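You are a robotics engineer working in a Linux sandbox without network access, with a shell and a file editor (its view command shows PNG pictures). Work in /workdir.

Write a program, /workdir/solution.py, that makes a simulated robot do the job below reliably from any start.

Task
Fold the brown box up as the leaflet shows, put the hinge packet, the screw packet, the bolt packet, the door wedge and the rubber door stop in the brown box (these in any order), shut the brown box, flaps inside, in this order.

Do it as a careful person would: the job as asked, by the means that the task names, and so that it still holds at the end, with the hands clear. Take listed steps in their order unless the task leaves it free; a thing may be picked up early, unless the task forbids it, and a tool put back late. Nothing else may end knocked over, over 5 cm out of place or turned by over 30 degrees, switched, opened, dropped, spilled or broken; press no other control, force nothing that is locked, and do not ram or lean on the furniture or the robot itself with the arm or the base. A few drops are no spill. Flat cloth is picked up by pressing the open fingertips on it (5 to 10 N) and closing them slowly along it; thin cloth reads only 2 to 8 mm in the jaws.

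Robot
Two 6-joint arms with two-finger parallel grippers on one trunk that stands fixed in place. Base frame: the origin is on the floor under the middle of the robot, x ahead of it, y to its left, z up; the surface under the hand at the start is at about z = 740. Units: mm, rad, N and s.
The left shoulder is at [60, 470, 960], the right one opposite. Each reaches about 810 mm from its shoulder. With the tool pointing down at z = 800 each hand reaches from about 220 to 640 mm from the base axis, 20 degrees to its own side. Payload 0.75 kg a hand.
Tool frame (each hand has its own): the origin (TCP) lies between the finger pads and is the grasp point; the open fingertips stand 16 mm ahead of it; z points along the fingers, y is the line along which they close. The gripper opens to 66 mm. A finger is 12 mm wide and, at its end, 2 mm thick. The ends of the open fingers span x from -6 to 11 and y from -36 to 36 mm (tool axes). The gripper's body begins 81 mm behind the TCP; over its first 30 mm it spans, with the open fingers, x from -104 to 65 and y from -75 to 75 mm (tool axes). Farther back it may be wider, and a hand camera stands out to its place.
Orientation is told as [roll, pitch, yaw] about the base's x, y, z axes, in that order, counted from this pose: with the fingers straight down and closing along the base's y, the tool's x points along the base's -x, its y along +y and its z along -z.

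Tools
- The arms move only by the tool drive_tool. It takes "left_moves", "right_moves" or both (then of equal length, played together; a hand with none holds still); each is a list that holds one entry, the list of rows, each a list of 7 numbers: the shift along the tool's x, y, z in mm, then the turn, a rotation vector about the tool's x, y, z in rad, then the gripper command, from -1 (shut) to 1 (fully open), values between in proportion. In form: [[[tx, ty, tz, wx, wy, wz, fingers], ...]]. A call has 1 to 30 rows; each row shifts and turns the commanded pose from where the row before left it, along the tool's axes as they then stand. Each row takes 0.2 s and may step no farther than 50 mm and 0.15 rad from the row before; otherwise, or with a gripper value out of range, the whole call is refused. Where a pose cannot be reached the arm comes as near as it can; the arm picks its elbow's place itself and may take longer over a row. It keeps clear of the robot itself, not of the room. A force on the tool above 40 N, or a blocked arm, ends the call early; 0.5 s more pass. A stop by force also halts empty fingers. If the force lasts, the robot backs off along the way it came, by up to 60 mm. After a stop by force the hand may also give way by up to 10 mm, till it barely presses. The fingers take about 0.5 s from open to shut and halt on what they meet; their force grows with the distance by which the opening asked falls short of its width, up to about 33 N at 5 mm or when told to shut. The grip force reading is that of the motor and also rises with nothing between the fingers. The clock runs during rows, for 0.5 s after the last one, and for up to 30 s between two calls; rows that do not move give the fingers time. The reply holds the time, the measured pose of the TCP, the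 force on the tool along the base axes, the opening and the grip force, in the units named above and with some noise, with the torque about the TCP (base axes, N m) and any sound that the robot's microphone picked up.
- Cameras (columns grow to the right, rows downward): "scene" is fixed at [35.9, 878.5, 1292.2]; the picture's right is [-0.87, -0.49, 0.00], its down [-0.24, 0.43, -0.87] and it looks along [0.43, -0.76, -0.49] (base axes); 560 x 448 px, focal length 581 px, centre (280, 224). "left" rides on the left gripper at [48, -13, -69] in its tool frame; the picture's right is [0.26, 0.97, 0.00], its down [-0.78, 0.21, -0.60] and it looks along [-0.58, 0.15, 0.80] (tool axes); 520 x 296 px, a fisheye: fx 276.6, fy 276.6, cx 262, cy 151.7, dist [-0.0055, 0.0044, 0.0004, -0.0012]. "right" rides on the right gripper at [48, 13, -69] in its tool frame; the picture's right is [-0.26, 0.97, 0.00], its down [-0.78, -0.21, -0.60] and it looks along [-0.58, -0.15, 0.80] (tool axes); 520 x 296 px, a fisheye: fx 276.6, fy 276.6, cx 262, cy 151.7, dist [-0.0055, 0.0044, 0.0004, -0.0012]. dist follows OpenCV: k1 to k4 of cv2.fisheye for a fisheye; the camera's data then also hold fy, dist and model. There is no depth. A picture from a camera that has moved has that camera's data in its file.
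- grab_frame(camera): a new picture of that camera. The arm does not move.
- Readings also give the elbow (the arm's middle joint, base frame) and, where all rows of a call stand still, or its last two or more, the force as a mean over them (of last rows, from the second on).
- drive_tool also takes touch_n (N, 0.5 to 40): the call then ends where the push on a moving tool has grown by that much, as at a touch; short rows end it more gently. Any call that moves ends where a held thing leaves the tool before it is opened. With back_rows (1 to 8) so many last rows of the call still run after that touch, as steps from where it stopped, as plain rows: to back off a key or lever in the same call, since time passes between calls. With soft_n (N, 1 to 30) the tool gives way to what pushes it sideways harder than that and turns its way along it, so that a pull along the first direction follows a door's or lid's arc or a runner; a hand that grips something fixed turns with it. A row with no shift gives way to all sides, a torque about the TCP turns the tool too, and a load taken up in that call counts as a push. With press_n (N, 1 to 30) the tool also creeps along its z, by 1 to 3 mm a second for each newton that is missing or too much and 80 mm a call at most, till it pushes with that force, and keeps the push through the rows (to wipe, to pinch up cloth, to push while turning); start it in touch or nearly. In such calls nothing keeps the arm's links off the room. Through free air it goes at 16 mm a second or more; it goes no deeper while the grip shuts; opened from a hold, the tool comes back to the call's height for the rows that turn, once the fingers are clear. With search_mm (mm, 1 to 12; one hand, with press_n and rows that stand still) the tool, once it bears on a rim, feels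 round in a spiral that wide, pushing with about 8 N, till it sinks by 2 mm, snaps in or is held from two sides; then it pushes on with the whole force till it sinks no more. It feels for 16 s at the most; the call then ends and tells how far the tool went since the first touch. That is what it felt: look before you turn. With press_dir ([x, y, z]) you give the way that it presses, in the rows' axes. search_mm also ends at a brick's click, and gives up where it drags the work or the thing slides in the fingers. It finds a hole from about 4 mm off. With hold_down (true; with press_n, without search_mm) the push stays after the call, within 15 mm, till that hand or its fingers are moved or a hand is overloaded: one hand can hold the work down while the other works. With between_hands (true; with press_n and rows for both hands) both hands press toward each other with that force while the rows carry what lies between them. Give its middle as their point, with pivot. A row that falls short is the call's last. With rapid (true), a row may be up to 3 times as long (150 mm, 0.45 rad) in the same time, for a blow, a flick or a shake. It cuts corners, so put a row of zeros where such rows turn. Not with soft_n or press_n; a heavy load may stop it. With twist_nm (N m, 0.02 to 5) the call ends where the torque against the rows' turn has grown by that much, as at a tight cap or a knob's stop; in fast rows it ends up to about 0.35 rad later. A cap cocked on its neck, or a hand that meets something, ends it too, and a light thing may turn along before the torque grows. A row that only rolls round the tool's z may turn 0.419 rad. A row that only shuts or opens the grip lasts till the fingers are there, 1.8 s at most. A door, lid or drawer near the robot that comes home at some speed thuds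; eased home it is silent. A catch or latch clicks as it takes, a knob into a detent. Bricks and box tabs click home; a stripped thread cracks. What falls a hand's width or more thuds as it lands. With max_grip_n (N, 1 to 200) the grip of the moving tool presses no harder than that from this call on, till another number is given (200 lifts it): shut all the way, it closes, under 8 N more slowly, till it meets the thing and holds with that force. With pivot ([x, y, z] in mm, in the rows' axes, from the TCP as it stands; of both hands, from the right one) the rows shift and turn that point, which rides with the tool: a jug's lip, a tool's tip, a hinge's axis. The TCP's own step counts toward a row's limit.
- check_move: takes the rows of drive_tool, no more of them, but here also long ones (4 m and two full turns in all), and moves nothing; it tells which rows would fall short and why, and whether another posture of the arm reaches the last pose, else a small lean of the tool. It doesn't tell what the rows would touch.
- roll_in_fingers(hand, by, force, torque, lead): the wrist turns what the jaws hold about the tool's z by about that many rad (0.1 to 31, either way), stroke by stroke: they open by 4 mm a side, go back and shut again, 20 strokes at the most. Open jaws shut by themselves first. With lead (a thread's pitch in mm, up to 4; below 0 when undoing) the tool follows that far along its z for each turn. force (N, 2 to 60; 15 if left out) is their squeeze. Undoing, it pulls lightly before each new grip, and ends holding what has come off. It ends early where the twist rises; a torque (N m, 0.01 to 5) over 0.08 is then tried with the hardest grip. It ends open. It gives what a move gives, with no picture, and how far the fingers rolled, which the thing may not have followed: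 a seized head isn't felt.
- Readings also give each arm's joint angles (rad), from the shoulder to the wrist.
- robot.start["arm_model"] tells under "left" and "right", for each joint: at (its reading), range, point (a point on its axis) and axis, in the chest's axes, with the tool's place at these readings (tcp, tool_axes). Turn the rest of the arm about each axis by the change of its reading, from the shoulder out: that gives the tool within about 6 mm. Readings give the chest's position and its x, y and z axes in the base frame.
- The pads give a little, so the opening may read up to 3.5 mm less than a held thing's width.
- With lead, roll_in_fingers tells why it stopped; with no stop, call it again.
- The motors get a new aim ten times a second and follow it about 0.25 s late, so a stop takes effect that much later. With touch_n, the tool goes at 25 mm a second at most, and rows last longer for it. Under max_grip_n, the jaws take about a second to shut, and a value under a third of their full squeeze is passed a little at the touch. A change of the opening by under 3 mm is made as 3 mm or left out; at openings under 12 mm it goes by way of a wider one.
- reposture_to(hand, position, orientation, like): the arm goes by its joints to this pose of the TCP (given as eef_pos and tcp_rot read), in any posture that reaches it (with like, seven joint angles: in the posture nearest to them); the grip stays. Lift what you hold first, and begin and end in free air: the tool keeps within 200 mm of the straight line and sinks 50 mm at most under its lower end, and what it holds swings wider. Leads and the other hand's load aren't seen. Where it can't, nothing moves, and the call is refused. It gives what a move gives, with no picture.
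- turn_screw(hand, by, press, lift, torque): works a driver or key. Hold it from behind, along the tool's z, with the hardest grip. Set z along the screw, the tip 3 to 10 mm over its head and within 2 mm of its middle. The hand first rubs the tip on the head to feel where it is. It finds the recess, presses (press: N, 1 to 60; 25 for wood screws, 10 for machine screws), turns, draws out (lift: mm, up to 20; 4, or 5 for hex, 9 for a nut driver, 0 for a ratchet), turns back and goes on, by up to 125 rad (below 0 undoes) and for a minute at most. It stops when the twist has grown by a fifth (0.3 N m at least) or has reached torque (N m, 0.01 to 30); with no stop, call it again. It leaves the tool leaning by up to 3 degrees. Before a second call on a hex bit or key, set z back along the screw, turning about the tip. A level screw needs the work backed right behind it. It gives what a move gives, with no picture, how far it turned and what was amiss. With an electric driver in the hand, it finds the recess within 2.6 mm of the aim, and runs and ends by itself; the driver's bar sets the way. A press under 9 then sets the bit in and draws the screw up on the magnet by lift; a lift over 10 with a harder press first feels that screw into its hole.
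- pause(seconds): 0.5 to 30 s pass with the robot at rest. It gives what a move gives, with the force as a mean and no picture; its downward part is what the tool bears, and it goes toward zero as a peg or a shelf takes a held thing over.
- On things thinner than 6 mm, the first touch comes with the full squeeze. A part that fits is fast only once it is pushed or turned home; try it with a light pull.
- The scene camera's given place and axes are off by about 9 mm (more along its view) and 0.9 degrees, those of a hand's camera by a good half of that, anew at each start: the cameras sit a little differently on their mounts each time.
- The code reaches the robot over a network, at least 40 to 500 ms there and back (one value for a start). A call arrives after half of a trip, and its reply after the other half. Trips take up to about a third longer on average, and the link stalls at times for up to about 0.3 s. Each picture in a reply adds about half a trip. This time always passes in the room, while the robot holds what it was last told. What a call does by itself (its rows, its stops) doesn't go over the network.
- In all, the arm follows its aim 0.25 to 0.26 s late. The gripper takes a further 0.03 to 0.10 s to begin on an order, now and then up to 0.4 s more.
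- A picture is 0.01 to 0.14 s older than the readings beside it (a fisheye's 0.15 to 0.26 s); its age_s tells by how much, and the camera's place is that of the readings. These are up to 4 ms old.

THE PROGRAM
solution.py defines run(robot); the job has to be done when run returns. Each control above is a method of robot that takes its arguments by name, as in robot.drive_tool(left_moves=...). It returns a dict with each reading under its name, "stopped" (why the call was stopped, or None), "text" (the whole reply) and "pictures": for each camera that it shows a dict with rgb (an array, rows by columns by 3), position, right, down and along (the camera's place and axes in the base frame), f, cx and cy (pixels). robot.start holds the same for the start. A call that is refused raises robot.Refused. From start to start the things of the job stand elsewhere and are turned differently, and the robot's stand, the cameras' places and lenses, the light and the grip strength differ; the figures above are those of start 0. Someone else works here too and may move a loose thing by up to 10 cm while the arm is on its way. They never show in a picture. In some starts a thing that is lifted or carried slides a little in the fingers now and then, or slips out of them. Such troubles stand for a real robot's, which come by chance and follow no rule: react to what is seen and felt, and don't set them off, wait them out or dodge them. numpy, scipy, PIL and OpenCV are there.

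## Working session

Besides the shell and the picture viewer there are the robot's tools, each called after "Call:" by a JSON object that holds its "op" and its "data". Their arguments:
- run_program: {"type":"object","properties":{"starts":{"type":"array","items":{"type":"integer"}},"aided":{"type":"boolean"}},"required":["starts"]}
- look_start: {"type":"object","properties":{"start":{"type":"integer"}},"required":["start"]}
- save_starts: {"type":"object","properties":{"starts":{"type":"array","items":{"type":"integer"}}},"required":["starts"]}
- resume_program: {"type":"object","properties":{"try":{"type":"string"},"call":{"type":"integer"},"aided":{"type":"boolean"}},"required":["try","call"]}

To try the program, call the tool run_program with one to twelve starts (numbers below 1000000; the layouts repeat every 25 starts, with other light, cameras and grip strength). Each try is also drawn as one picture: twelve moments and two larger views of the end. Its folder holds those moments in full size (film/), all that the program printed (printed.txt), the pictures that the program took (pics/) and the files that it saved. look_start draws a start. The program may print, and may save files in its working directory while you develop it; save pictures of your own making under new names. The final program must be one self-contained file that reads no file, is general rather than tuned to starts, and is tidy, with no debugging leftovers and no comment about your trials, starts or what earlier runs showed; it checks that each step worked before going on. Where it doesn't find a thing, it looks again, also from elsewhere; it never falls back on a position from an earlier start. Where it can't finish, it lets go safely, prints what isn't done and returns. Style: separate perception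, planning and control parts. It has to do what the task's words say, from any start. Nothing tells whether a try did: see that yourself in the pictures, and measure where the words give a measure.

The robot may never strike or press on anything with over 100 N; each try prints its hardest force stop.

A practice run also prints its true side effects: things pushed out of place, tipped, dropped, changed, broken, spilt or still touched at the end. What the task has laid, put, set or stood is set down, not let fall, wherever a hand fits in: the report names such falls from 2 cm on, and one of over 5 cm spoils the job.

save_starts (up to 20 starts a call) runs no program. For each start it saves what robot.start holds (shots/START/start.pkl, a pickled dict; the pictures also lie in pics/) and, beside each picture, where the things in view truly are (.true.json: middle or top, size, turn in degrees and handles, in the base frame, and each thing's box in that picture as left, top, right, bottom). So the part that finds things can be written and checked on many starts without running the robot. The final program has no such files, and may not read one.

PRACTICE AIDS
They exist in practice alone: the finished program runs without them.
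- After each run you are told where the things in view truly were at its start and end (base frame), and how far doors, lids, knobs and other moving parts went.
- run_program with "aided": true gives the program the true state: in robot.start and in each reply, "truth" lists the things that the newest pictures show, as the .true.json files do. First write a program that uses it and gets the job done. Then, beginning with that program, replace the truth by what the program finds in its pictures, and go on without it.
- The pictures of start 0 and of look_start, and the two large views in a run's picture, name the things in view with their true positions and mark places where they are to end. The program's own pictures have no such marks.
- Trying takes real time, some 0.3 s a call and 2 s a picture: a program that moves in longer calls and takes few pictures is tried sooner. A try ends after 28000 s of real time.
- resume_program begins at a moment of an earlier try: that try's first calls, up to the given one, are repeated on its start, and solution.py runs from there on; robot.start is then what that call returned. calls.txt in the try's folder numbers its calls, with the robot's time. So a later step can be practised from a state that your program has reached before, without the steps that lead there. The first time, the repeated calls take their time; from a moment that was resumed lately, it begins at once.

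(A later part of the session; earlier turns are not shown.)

```bash
cd /workdir; cat mk.sh; wc -l src/* dev/h3.py dev/x2.py; cat dev/x2.py
```

```text
#!/bin/bash
# mk.sh [harness] [python settings] [run folder pattern] [stage]
cd /workdir; cat src/*.py > dev/prog.py; cp dev/prog.py solution.py
if [ -n "$1" ]; then
 cat dev/$1.py >> solution.py; echo -e "CHEAT=False; UPTO=99; SKIP=(); STATE=None\n$2" >> solution.py
 [ -n "$3" ] && python3 - "$3" "$4" <<'P'
import sys,glob,pickle,base64
r=sorted(glob.glob('/workdir/runs/'+sys.argv[1]+'*'))[0]; k=int(sys.argv[2]); n,b,*x=pickle.load(open(r+'/log.pkl','rb'))[1][k if k<20 else 1000+k]; k=x[0] if x else k
open('/workdir/solution.py','a').write('STATE=(%d,%d,%r)\n'%(k,n,base64.b64encode(b))); print(r,'call',n)
P
fi
python3 -m py_compile solution.py
   203 src/a_head.py
   173 src/c_model.py
   392 src/d_vision.py
   655 src/e_plan.py
   234 src/f_control.py
   612 src/h_job.py
    89 dev/h3.py
     7 dev/x2.py
  2365 total
def exp(job):
    hand=job.front; s=plan_roll(hand.arm,job.box.pose,0,13)
    k=[i for i,g in enumerate(s.steps) if isinstance(g,Call)][1]; rest=s.steps[k-7:]; s.steps=s.steps[:k-7]
    hand.play(s); Rig.ROWS=2; s.steps=[s.steps[-1]]+rest; hand.play(s)
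    Rig.ROWS=3; hand.play(take_wall(hand.script(job.box.pose)))
_steps=Job.steps
Job.steps=lambda job:_steps(job)[:5]+[('exp',lambda:exp(job))]
```

```bash
cd /workdir; cat src/h_job.py
```

```text
# ======================================================================================
# The job
# ======================================================================================

# Where the box stands for each kind of work: x, and y toward the shoulder of the hand on its front wall's side.
AT_FRONT, FOR_BACK_EARS, AT_BACK, FOR_PACKING, FOR_SHUTTING = (395, 60), (382, -25), (395, -25), (385, 5), (400, 5)

# Where each fitting goes: how far toward the robot, how far toward the lid, and the turn of its length.
PLACES = {'hinge packet': (-54, -19, 90), 'bolt packet': (1, -19, 90), 'screw packet': (55, -30, 90),
          'door wedge': (-26, 49, 0), 'rubber door stop': (56, 34, 90)}


class Job:
    """The steps of the task. Each looks at what it has done and tries again where that falls short."""

    def __init__(self, robot):
        self.rig = Rig(robot)
        self._box = None
        self.near = 1                   # the sign of the box's side that faces the robot
        self.holder = None              # the hand that holds the box still
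        self.fittings = {}              # those that are still to be packed, as last seen
        self.packed = {}                # those in the box, with their poses in its frame

    @property
    def box(self):
        return self._box

    @box.setter
    def box(self, box):
        self._box, self.rig.obstacle = box, footprint(box)

    @property
    def front(self):
        """The hand on the front wall's side."""
        return self.rig.hands[self.near < 0]

    @property
    def back(self):
        return self.rig.hands[self.near > 0]

    def other(self, hand):
        return self.rig.hands[hand is self.rig.left]

    def angle(self, hinge):
        return self.box.angles.get(hinge, 0.0)

    def expect(self, angles):
        self.box = Box(self.box.pose, {**self.box.angles, **angles})

    def station(self, place):
        return Pose.on_table(place[0], place[1] * self.near, 90 + 90 * self.near)

    # ---- Moving about

    def rise(self, hand, height):
        lift = height - hand.goal.point[2]
        if lift > 0:
            inward = unit((hand.arm.shoulder - hand.goal.point) * (1, 1, 0)) * max(0, hand.arm.stretch(tool_of(hand.goal)) - 550)
            hand.play(hand.script().by(UP * min(lift, 45)).by(UP * max(0, lift - 45) + inward))

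    def park(self, hand):
        rest = vec(340, 400 * hand.arm.side, 970)
        if np.linalg.norm(hand.goal.point - rest) > 1:
            self.rise(hand, TABLE + 70)
            hand.play(Script(BASE, rest, DOWN))

    def use(self, hand):
        """Get the other hand out of the way, unless it holds the box."""
        if self.other(hand) is not self.holder:
            self.park(self.other(hand))
        return hand

    def let_go(self, hand):
        """Stop pushing, open the fingers and back off along them."""
        script = hand.script().by(UP * 2, force=0 * UP, rows=3).to(rows=2)
        script.to(opening=min(OPEN, max(36, hand.reading('width') + 12)), rows=3)
        hand.play(script.by(UP * 8, pace=0.2).by(unit(UP - script.last.axes[:, 2]) * 60).call())
        hand.carrying = 0.0
        if hand is self.holder:
            self.holder = None

    def release(self):
        if self.holder:
            self.let_go(self.holder)

    def hold(self, hand, script):
        self.use(hand)
        self.holder = hand
        hand.play(script)

    def recover(self):
        """After a mishap: both hands off the work and out of the way."""
        for hand in self.rig.hands:
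            hand.queue = []
            tip = hand.tool.outward(TIP)
            if tip[2] < max(TABLE + 70, headroom(self.rig.obstacle, tip)) or hand is self.holder:
                self.let_go(hand)
        self.holder = None
        for hand in self.rig.hands:
            self.park(hand)

    def until(self, done, act, tries, what, recheck=None):
        """Repeat an action till its aim is reached; after a mishap `recheck` finds out how things stand."""
        for _ in range(tries):
            if done():
                return
            try:
                act()
            except Trouble as trouble:
                print(f'{what}: {trouble}')
                self.recover()
                if recheck:
                    recheck()
        if not done():
            raise Trouble(what + ' did not succeed')

    def fold(self, hand, hinge, least, act, tries):
        """Work on a crease till it stays at an angle; `least` gives that angle for each try, the last for all further."""
        aims = list(np.atleast_1d(least))

        def attempt():
            if len(aims) > 1:
                aims.pop(0)
            act()

        def recheck():
            middle = Shape(self.box.angles).places[hinge].outward(PANELS[hinge].outline).mean(0)
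            self.look(hand, middle * (0.6, 0.8, 0), PANELS[hinge].outward, [between(hinge, 0, 110)])

        self.until(lambda: self.angle(hinge) > aims[0], attempt, tries, 'folding the ' + hinge, recheck)

    # ---- Seeing the box

    def view(self, hand, frame, target, axes, distance, both_rolls=True):
        self.use(hand)
        hand.play(plan_look(hand.arm, frame, vec(*target), axes, distance, hand.joints[5] / 2, both_rolls))
        return hand.view()

    def look(self, hand, target, closing=X, doubts=(), along=-UP):
        """Find the box and the angles in doubt; look from farther off if it is not where it should be."""
        for distance, shift in ((280, 24), (360, 48), (420, 130)):
            view = self.view(hand, self.box.pose, target, tool_axes(along, closing), distance)
            fit = locate_box(view, self.box, doubts, shift)
            if fit.support > 0.7 and fit.count > 25:
                self.box = fit.box
                return view
            closing = np.cross(UP, closing)
        raise Trouble('the box is not to be seen')

    def calibrate(self):
        """Find the blank, and by looking at it from many sides how both arms misread their poses."""
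        self.rig.together({hand: Script(BASE, (340, 400 * hand.arm.side, 970), DOWN) for hand in self.rig.hands})
        calibration = Calibration([hand.arm for hand in self.rig.hands])
        for hand in self.rig.hands:
            for x, y in ((350, 30), (400, 120), (400, -60)):
                view = self.view(hand, BASE, (x, y * hand.arm.side, TABLE), DOWN, 400)
                fit = track_flat_blank(view, calibration.blank, 56) if calibration.blank else None
                if not fit or fit.support < 0.75:
                    fit = find_flat_blank(view)
                if fit.support > 0.75 and fit.count > 60:
                    calibration.add(view, fit)
                    break
            else:
                raise Trouble('the flat box is not to be seen')
            for count, script in enumerate(plan_calibration(hand.arm, calibration.blank, 8)):
                hand.adopt()
                hand.play(script)
                view = hand.view()
                fit = track_flat_blank(view, calibration.blank, 42 if count < 4 else 21)
                if fit.support > 0.75 and fit.count > 35:
                    calibration.add(view, fit)
            calibration.add_fingertips(hand.arm)
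            hand.adopt()
        self.box = Box(calibration.blank, {})
        self.near = 1 if abs(self.box.pose.yaw) > 90 else -1

    # ---- Folding

    def arrange(self, place, hand, plan=lambda box: None):
        """Drag the box to a station, or as near to it as lets a plan be carried out, unless it stands well."""
        def works(pose):
            return is_possible(plan, Box(pose, self.box.angles))

        spots = {shift: self.station((place[0] + shift, place[1])) for shift in range(-30, 37, 6)}
        for _ in range(3):
            off = spots[0].inverse().then(self.box.pose)
            at_station = abs(off.origin[0]) < 32 and abs(off.origin[1]) < 22 and abs(off.yaw) < 6
            if at_station and works(self.box.pose):
                return
            good = {shift for shift, spot in spots.items() if works(spot)}
            if at_station and not good:
                return
            self.release()
            best = min(list(spots)[1:-1], key=lambda shift: abs(shift) - 100 * (shift in good)
                       - 30 * len(good & {shift - 6, shift + 6}))
            for dragger in (hand, self.other(hand)):
                try:
                    script = plan_drag(dragger.arm, self.box, spots[best])
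                    break
                except OutOfReach:
                    continue
            else:
                return
            self.use(dragger).play(script)
            self.box = Box(spots[best], self.box.angles)
            self.look(hand, (0, -30 if hand is self.front else 110, 0))

    def stroke(self, hand, flap, angle, peak):
        """One stroke on a flap that lies on the table or leans over it; returns how far it was bent."""
        pinch = plan_pinch(hand.arm, self.box.pose, flap, angle, peak)
        self.use(hand).play(pinch)
        stand = stand_for(flap, angle)
        if angle < 33:
            stand = np.clip(hand.reading('width') + 0.5 - reach_of(flap, angle), stand - 7, stand + 5)
        hand.play(add_stroke(hand.script(self.box.pose), flap, angle, stand, peak))
        return sum(crease_stroke(flap.length, angle, stand, peak), [])[-1][1]

    def crease(self, hand, hinge, along, peak, place=None):
        """A stroke on a flap, with the box at a station if one is given, and a look at the result."""
        flap = flap_of(hinge, along)
        if place:
            self.arrange(place, hand, lambda box: plan_pinch(hand.arm, box.pose, flap, max(0, self.angle(hinge)), peak))
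        angle = max(0, self.angle(hinge))
        rest = max(angle, rest_after(self.stroke(hand, flap, angle, peak)))
        self.expect({hinge: rest})
        self.look(hand, flap.hinge, flap.outward, [between(hinge, max(0, angle - 10), rest + 15)],
                  -UP - flap.outward * 0.3 * (rest < 55))

    def crease_first_side(self):
        """Work on whichever side can be reached where the blank lies."""
        for side in sorted((self.near, -self.near), key=lambda side: -round(self.angle(sided('side', side)) / 10)):
            for hand, along in sorted(((self.front, -60), (self.back, 60)), key=lambda choice: np.linalg.norm(
                    self.box.pose.outward(Y * choice[1]) - choice[0].arm.shoulder)):
                try:
                    return self.crease(hand, sided('side', side), along, 160)
                except OutOfReach:
                    continue
        raise OutOfReach('no side of the blank can be reached')

    def raise_sides(self):
        hand, helper = self.front, self.back
        sides = [sided('side', side) for side in (self.near, -self.near)]

        def overbend(name):
            def plan(box):
                return plan_overbend(hand.arm, box.pose, flap_of(name, -30), self.angle(name))

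            self.arrange(AT_FRONT, hand, plan)
            if not self.holder:
                self.hold(helper, plan_hold(helper.arm, self.box.pose, 150, Y * 0.4))
                self.look(hand, (0, -40, 0))
            hand.play(plan(self.box))
            self.expect({name: 87})
            self.look(hand, (0, -40, 0), doubts=[between(name, 70, 100)])

        self.until(lambda: max(map(self.angle, sides)) > 60, self.crease_first_side, 12, 'raising a side',
                   lambda: self.look(hand, (0, 0, 0), doubts=[between(name, 0, 80) for name in sides]))
        for name in sides:
            self.fold(hand, name, 60, lambda: self.crease(hand, name, -60, 160, AT_FRONT), 12)
        for name in sides:
            self.fold(hand, name, (84, 84, 82, 79), lambda: overbend(name), 5)
        self.release()

    def fold_ears(self, end):
        """The two ears at the back (1) or at the front (-1)."""
        hand, place = (self.back, FOR_BACK_EARS) if end > 0 else (self.front, AT_FRONT)
        helper = self.other(hand)

        def fold(side, name):
            self.arrange(place, hand, lambda box: plan_ear(hand.arm, box, side, end, 168))
            if not self.holder:
                self.hold(helper, plan_hold(helper.arm, self.box.pose, -35 if end > 0 else 150, -Y * 0.4 * end))
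                self.look(hand, (0, 80 * end, 10))
            hand.play(plan_ear(hand.arm, self.box, side, end, 168))
            self.expect({name: 86})
            self.look(hand, (0, 80 * end, 10), doubts=[between(name, 0, 115)])

        for side in (self.near, -self.near):
            name = sided('back ear' if end > 0 else 'front ear', side)
            self.fold(hand, name, (78, 78, 72), lambda: fold(side, name), 5)
        self.release()

    def roll_front_wall(self):
        hand, helper = self.front, self.back
        hinges = ('front wall', 'wall top', 'inner wall')
        rolled_up = dict(zip(hinges, (90, 87, 93)))

        def folds():
            return self.angle('wall top') + self.angle('inner wall')

        def look_at_top():
            options = [dict(zip(hinges, (0, total * 0.8, total * 0.2))) for total in range(0, 50, 3)]
            self.look(hand, (0, -140, 0), X, [options], -UP + Y * 0.3)

        def crease():
            flap = flap_of('wall top', 0)
            self.arrange(AT_FRONT, hand, lambda box: plan_pinch(hand.arm, box.pose, flap, 0, 130))
            self.stroke(hand, flap, max(0, folds()), 130)
            look_at_top()

        def look_at_wall():
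            options = [dict(zip(hinges, (wall, total * share, total * (1 - share)))) for wall in range(0, 61, 10)
                       for total, share in ((15, 0.9), (30, 0.8), (50, 0.7), (75, 0.6), (100, 0.5), (115, 0.45))]
            self.look(hand, (0, -70, 20), doubts=[[rolled_up] + options])

        def lock():
            width = 25
            for _ in range(3):
                self.use(hand).play(rock_wall(hand.script(self.box.pose), width))
                width = hand.reading('width')
                if width < 11:
                    break
            hand.play(leave_wall(hand.script(self.box.pose)))
            self.expect(rolled_up)
            look_at_wall()

        def roll():
            def plan(box):
                return plan_roll(hand.arm, box.pose, self.angle('front wall'), folds())

            self.arrange(AT_FRONT, hand, plan)
            self.hold(helper, plan_hold(helper.arm, self.box.pose, 35, Y * 0.6, 36))
            self.look(hand, (0, -130, 0))
            hand.play(plan(self.box))
            for _ in range(3):
                if hand.miss[2] > 4:
                    hand.play(hand.script().to(force=hand.goal.force - 4 * UP).to())
            hand.play(take_wall(hand.script(self.box.pose)))
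            self.release()
            lock()

        def seat():
            self.use(hand).play(plan_seat_tabs(hand.arm, self.box.pose))
            look_at_wall()

        def lock_again():
            hand.play(plan_straddle(hand.arm, self.box.pose))
            lock()

        remedies = cycle((seat, seat, lock_again))
        self.until(lambda: folds() > 13, crease, 6, 'creasing the top of the front wall', look_at_top)
        self.until(lambda: self.angle('front wall') > 80 and self.rig.clicks >= 2,
                   lambda: next(remedies)() if self.angle('front wall') > 80 else roll(), 12,
                   'rolling the front wall till its tabs click home', look_at_wall)

    def fold_lid_flaps(self):
        for name, along, peak, least in ((sided('lid wing', self.near), 24, 175, (90, 90, 90, 90, 90, 90, 86)),
                                         (sided('lid wing', -self.near), 34, 175, (90, 90, 90, 90, 90, 90, 90, 90, 86)),
                                         ('lid flap', 0, 128, 58)):
            self.fold(self.back, name, least, lambda: self.crease(self.back, name, along, peak, AT_BACK), 12)

    def steady(self):
        self.hold(self.front, plan_steady(self.front.arm, self.box, self.near))

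    def look_at_lid(self):
        """With the lid anywhere between lying and upright."""
        options = [{'back wall': wall, 'lid': lid} for wall in range(0, 61, 5) for lid in range(0, wall + 1, 8)]
        self.look(self.front, (0, 60, 40), X, [options])

    def raise_back_wall(self):
        def lift():
            self.arrange(FOR_SHUTTING, self.front, lambda box: plan_break_back_wall(self.back.arm, box, self.near))
            if not self.holder:
                self.steady()
                self.look(self.back, (0, 190, 0))
            self.back.play(plan_break_back_wall(self.back.arm, self.box, self.near))
            self.expect({'back wall': 22})
            self.look(self.back, (0, 170, 40), doubts=[between('back wall', 0, 50)])

        def stand_up():
            if not self.holder:
                self.arrange(FOR_SHUTTING, self.front)
                self.steady()
            script = push_lid(plan_raise_lid(self.back.arm, self.box, 112).call(), 112, 45, 0)
            self.back.play(script.by(Y * 50).by(UP * 60))
            self.expect({'back wall': 38, 'lid': 6})
            self.release()
            self.look_at_lid()

        self.until(lambda: self.angle('back wall') > 14, lift, 4, 'lifting the lid', self.look_at_lid)
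        self.until(lambda: self.angle('back wall') + self.angle('lid') > 33, stand_up, 3, 'raising the back wall', self.look_at_lid)

    def shut(self):
        front, back = self.front, self.back

        def look():
            options = [{'back wall': wall, 'lid': lid} for wall in (45, 55, 70, 88) for lid in range(wall - 45, wall + 6, 6)]
            self.look(front, (0, -40, 40), X, [options], back_ray(-60))

        def attempt():
            self.arrange(FOR_SHUTTING, front)
            self.steady()
            back.play(plan_raise_lid(back.arm, self.box, 135))
            self.release()
            front.play(Script(self.box.pose, (0, -150, 130), from_the_front(45)))
            back.play(push_lid(back.script(self.box.pose), 135, 157, 3))
            self.holder = back
            self.expect({'back wall': 89, 'lid': 67})
            fit = locate_box(front.view(), self.box, [between('lid', 55, 75), between('lid flap', 50, 90)], 18)
            if fit.support > 0.6:
                self.box = fit.box
            front.play(plan_tuck(front.arm, self.box))
            lid = self.angle('lid')
            self.rig.together({front: follow_flap(front.script(self.box.pose), self.box, lid, lid + 12),
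                               back: push_lid(back.script(self.box.pose), 157, 169, 4)})
            front.play(front.script(self.box.pose).by((0, -12, 4), force=0 * UP, pace=0.3).by((0, -50, 40)))
            script = push_lid(back.script(self.box.pose), 169, 181, 8).to(rows=2).call()
            back.play(script.to(force=0 * UP).by(UP * 20, pace=0.15).by(UP * 80))
            self.holder = None
            self.expect({'back wall': 88, 'lid': 91, 'lid flap': 86})
            look()

        self.until(lambda: self.angle('back wall') + self.angle('lid') > 174, attempt, 3, 'shutting the lid', look)

    # ---- The fittings

    def hand_for(self, fitting):
        return min(self.rig.hands, key=lambda hand: np.linalg.norm(fitting.pose.origin - hand.arm.shoulder))

    def survey(self, names):
        """Look over the table till the named fittings are found."""
        missing = set(names)
        for name in names:
            self.fittings.pop(name, None)
        for x, y, closing in ((430, 400, X), (330, 400, Y), (560, 330, Y), (450, 280, -X), (450, 520, X), (540, 80, Y), (330, 100, Y)):
            for hand in self.rig.hands:
                if any((name in PACKETS) == (hand is self.rig.left) for name in missing) or (missing and y < 300):
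                    view = self.view(hand, BASE, (x, y * hand.arm.side, TABLE), tool_axes(-UP, closing), 380)
                    for name in list(missing):
                        fitting = find_fitting(view, name)
                        if fitting:
                            self.fittings[name] = fitting
                            missing.remove(name)
        if missing:
            raise Trouble('not to be seen: ' + ', '.join(sorted(missing)))

    def examine(self, name):
        """Take a close look at a fitting, and look for it anew if it has gone."""
        for _ in range(3):
            if name not in self.fittings:
                self.survey([name])
            known = self.fittings.pop(name)
            hand = self.hand_for(known)
            for distance in (170, 300):
                view = self.view(hand, BASE, known.pose.origin + UP * 10, tool_axes(-UP, known.pose.axes[:, 1]), distance)
                fitting = find_fitting(view, name, known.pose.origin[2])
                if fitting:
                    self.fittings[name] = fitting
                    if np.linalg.norm(fitting.pose.origin - known.pose.origin) < 40:
                        return fitting
                    break
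        raise Trouble(f'the {name} is not to be seen from close by')

    def others(self, name):
        """The corners of all other fittings."""
        return ([fitting.corners for fitting in self.fittings.values() if fitting.name != name]
                + [self.box.pose.outward(fitting.corners) for fitting in self.packed.values()])

    def is_inside(self, fitting):
        x, y, _ = self.box.pose.inward(fitting.corners).T
        return np.abs(x).max() < SIDE_X + 4 and -END_Y < y.min() and y.max() < END_Y + 2

    def set_down(self, hand, script, careful=True):
        """Carry what the hand holds to where a script ends, and let go of it if it is at the right height."""
        self.rise(hand, script.goals[-1].point[2] + 36)
        hand.play(script)
        if hand.reading('width') < hand.carrying - 9:
            raise Slipped('the fitting is no longer in the fingers')
        if careful and hand.miss[2] > 12:
            raise Trouble('the fitting has landed on something')
        opening, hand.carrying = min(OPEN, hand.carrying + 9), 0.0
        hand.play(hand.script().to(opening=opening, rows=3).by(UP * 25, pace=0.4).by(UP * 50))

    def transfer(self, fitting, targets, height, lean):
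        """Pick a fitting up and set it down in one of the target poses."""
        name, hand = fitting.name, self.hand_for(fitting)
        obstacles = self.others(name) + (walls_of(self.box) if self.is_inside(fitting) else [])
        move = plan_transfer(hand.arm, fitting, targets, obstacles, height, lean)
        hand.play(move.pick)
        if hand.miss[2] > 7:
            raise Trouble('a finger has landed on something')
        hand.play(hand.script().grip())
        if abs(hand.reading('width') - move.width + 2) > 6:
            raise Trouble(f'the {name} is not in the fingers')
        hand.carrying = move.width
        try:
            self.set_down(hand, move.place)
        except Slipped:
            self.fittings[name] = fitting._replace(pose=Pose(vec(*hand.tool.origin[:2], TABLE), fitting.pose.axes))
            raise
        except Trouble:
            self.set_down(hand, move.put_back, careful=False)
            raise
        self.fittings[name] = fitting._replace(pose=move.target)

    def draw_near(self, fitting):
        """Slide a fitting that cannot be taken where it lies toward the middle of the hand's reach."""
        hand = self.hand_for(fitting)
        way = unit((vec(400, 430 * hand.arm.side, 0) - fitting.pose.origin) * (1, 1, 0))
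        obstacles = self.others(fitting.name) + [footprint(self.box)]
        shifts = [turn(UP, angle) @ way * length for length in (110, 70) for angle in (0, 20, -20, 40, -40)]

        def room(shift):
            swept = np.vstack([fitting.corners + shift / 3, fitting.corners + shift])
            return min(20, *(gap(swept, obstacle) for obstacle in obstacles))

        shift = max(shifts, key=room)
        hand.play(plan_draw(hand.arm, fitting, shift))
        self.fittings[fitting.name] = fitting._replace(pose=Pose(fitting.pose.origin + shift, fitting.pose.axes))
        self.examine(fitting.name)

    def work_zone(self):
        """Where the blank and the hands will be during the folding."""
        flat = [self.box.pose] + [self.station(place) for place in (AT_FRONT, AT_BACK)]
        return np.vstack([*(footprint(Box(pose, {})) for pose in flat),
                          self.station(AT_FRONT).outward([(-20, -215, 0), (20, -215, 0)])])

    def set_aside(self, fitting, zone):
        """Move a fitting to a free spot outside a zone, from where it is easily packed."""
        side, others = self.hand_for(fitting).arm.side, self.others(fitting.name)
        spots = [Pose.on_table(x, y * side, yaw) for x in range(300, 541, 20) for y in range(320, 541, 20)
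                 for yaw in ((90, -90) if fitting.name in PACKETS else (0, 180))]

        def cost(spot):
            corners = fitting._replace(pose=spot).corners
            room = min(gap(corners, zone) - 10, *(gap(corners, other) for other in others))
            return 30 * max(0, 40 - room) + np.linalg.norm(spot.origin - fitting.pose.origin)

        try:
            self.transfer(fitting, sorted(spots, key=cost)[:2], 62 if self.is_inside(fitting) else 40, 40)
        except OutOfReach:
            self.draw_near(fitting)

    def places_for(self, fitting, pose):
        """Both ways for a fitting to lie in the box: at its own place, or as near to it as the others leave room."""
        def place(x, y, yaw):
            return Pose(vec(x * self.near, y, 2 * CARD), turn(UP, yaw))

        def cost(spot):
            corners = fitting._replace(pose=place(*spot)).corners
            beyond = max(np.abs(corners[:, 0]).max() - 88, np.abs(corners[:, 1] - 2).max() - 64)
            room = min((gap(corners, other.corners) for other in self.packed.values()), default=9)
            return 50 * (max(0, beyond) + max(0, 5 - room)) + np.linalg.norm(np.subtract(spot, own) * (1, 1, 0.2))

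        own = PLACES[fitting.name]
        spots = [(x, y, yaw) for x in range(-72, 73, 6) for y in range(-48, 55, 6) for yaw in (0, 90)]
        x, y, yaw = own if cost(own) < 250 else min(spots, key=cost)
        return [pose.then(place(x, y, yaw + flip)) for flip in (0, 180)]

    def plan_packing(self, fitting, pose):
        return plan_transfer(self.hand_for(fitting).arm, fitting, self.places_for(fitting, pose), [], 62, 15)

    def clear_table(self):
        """Move the fittings that are in the way of the folding, or that could not be packed from where they lie."""
        zone = self.work_zone()

        def lies_well(name):
            fitting = self.fittings.get(name)
            if not fitting or gap(fitting.corners, zone) < 28:
                return False
            return is_possible(self.plan_packing, fitting, self.station((FOR_PACKING[0] - 18, FOR_PACKING[1])))

        self.survey(list(STANCES))
        for name in sorted(STANCES, key=lambda name: -gap(self.fittings[name].corners, zone)):
            self.until(lambda: lies_well(name), lambda: self.set_aside(self.examine(name), zone), 6, f'moving the {name} aside')
        self.look(self.front, (0, 0, 0))

    def pack(self):
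        def put(name):
            known = self.fittings.get(name)
            self.arrange(FOR_PACKING, self.front, lambda box: known and self.plan_packing(known, box.pose))
            fitting = self.examine(name)
            hand = self.hand_for(fitting)
            try:
                self.transfer(fitting, self.places_for(fitting, self.box.pose), 62, 15)
            except OutOfReach:
                if not self.is_inside(fitting):
                    return self.set_aside(fitting, footprint(self.box))
            fitting = self.fittings[name]
            view = self.look(hand, self.box.pose.inward(fitting.pose.origin) + UP * 10, Y)
            self.fittings[name] = fitting = find_fitting(view, name, TABLE + 2 * CARD) or fitting
            if self.is_inside(fitting):
                self.packed[name] = self.fittings.pop(name)._replace(pose=self.box.pose.inverse().then(fitting.pose))

        for name in PLACES:
            self.until(lambda: name in self.packed, lambda: put(name), 8, f'packing the {name}', self.look_at_lid)

    def steps(self):
        return [('find the box', self.calibrate),
                ('make room for folding', self.clear_table),
                ('raise the sides', self.raise_sides),
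                ('fold the back ears in', lambda: self.fold_ears(1)),
                ('fold the front ears in', lambda: self.fold_ears(-1)),
                ('roll the front wall', self.roll_front_wall),
                ('fold the wings and the flap of the lid', self.fold_lid_flaps),
                ('raise the back wall and the lid', self.raise_back_wall),
                ('put the fittings in the box', self.pack),
                ('shut the box', self.shut)]


def run(robot):
    job = Job(robot)
    steps = job.steps()
    try:
        while steps:
            steps[0][1]()
            steps.pop(0)
    except (Trouble, robot.Refused) as trouble:
        print(f'Stopped: {trouble}. Not done: ' + '; '.join(name for name, _ in steps))
    job.recover()
```

Call:
{"op": "resume_program", "data": {"try": "063_start2", "call": 270, "aided": true}}

```text
start 2: the program ran to its end; ended at 715 s after 66 calls; force stops 1, the hardest at 40 N; side effects: none; picture: runs/064_start2/film.png
truly, at the start (base frame, mm): brown box middle [426.0, -146.0, 741.0], turned 33.0 degrees; hinge packet middle [515.0, 300.0, 749.0], turned -39.0 degrees; brown box inside top [425.0, -145.0, 743.0], turned 33.0 degrees; screw packet middle [663.0, 267.0, 750.0], turned 45.0 degrees; bolt packet middle [329.0, 359.0, 749.0], turned 79.0 degrees; door wedge middle [449.0, -466.0, 750.0], turned 81.0 degrees; rubber door stop middle [376.0, -403.0, 750.0], turned -92.0 degrees; brown box left side middle [316.0, -217.0, 741.0], turned to 0.0 degrees (shut 90.0, open 0.0); brown box left front ear middle [374.0, -307.0, 741.0], turned to -0.0 degrees (shut 90.0, open 0.0); brown box front wall middle [483.0, -235.0, 741.0], turned to -0.0 degrees (shut 90.0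, open 0.0); brown box left back ear middle [259.0, -129.0, 741.0], turned to 0.0 degrees (shut 90.0, open 0.0); brown box back wall middle [368.0, -58.0, 741.0], turned to -0.0 degrees (shut 90.0, open 0.0); brown box wall top middle [498.0, -258.0, 741.0], turned to -0.0 degrees (shut 90.0, open 0.0); brown box inner wall middle [512.0, -281.0, 741.0], turned to -0.0 degrees (shut 90.0, open 0.0); brown box lid flap middle [262.0, 108.0, 741.0], turned to 0.0 degrees (shut 90.0, open 0.0); brown box lid middle [314.0, 27.0, 741.0], turned to -0.0 degrees (shut 90.0, open 0.0)
truly, at the end (base frame, mm): brown box middle [409.0, -46.0, 741.0], turned -1.0 degrees; hinge packet middle [543.0, 418.0, 749.0], turned -90.0 degrees; screw packet middle [663.0, 267.0, 750.0], turned 45.0 degrees; bolt packet middle [319.0, 442.0, 749.0], turned 90.0 degrees; door wedge middle [449.0, -466.0, 750.0], turned 81.0 degrees; rubber door stop middle [376.0, -403.0, 750.0], turned -92.0 degrees; brown box lid flap middle [412.0, 256.0, 742.0], turned to 0.2 degrees (shut 90.0, open 0.0); brown box wall top middle [407.0, -158.0, 782.0], turned to 56.4 degrees (shut 90.0, open 0.0); brown box inner wall middle [407.0, -140.0, 801.0], turned to 29.5 degrees (shut 90.0, open 0.0); brown box left lid wing middle [290.0, 164.0, 742.0], turned to 0.2 degrees (shut 90.0, open 0.0); brown box front wall middle [407.0, -144.0, 760.0], turned to 50.0 degrees (shut 90.0, open 0.0); brown box lid middle [411.0, 160.0, 742.0], turned to -0.1 degrees (shut 90.0, open 0.0); brown box left front ear middle [329.0, -126.0, 767.0], turned to 85.5 degrees (shut 90.0, open 0.0); brown box right lid wing middle [531.0, 162.0, 742.0], turned to 0.2 degrees (shut 90.0, open 0.0); brown box left side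 middle [301.0, -45.0, 766.0], turned to 88.0 degrees (shut 90.0, open 0.0); brown box back wall middle [410.0, 59.0, 742.0], turned to 0.1 degrees (shut 90.0, open 0.0)
truly, parts that move: brown box left side turns from 90 (shut) to 0 (open) degrees: 0 at the start, 0 to 151.3 on the way, 88 at the end; brown box left front ear turns from 90 (shut) to 0 (open) degrees: -0 at the start, -34.4 to 160.8 on the way, 85.5 at the end; brown box front wall turns from 90 (shut) to 0 (open) degrees: -0 at the start, -0.2 to 90.6 on the way, 50 at the end; brown box left back ear turns from 90 (shut) to 0 (open) degrees: 0 at the start, -34.7 to 163.6 on the way, 86.3 at the end; brown box back wall turns from 90 (shut) to 0 (open) degrees: -0 at the start, -2.1 to 1.4 on the way, 0.1 at the end; brown box wall top turns from 90 (shut) to 0 (open) degrees: -0 at the start, -0 to 97.5 on the way, 56.4 at the end; brown box inner wall turns from 90 (shut) to 0 (open) degrees: -0 at the start, -0 to 57.2 on the way, 29.5 at the end; brown box lid flap turns from 90 (shut) to 0 (open) degrees: 0 at the start, 0 to 0.2 on the way, 0.2 at the end
```

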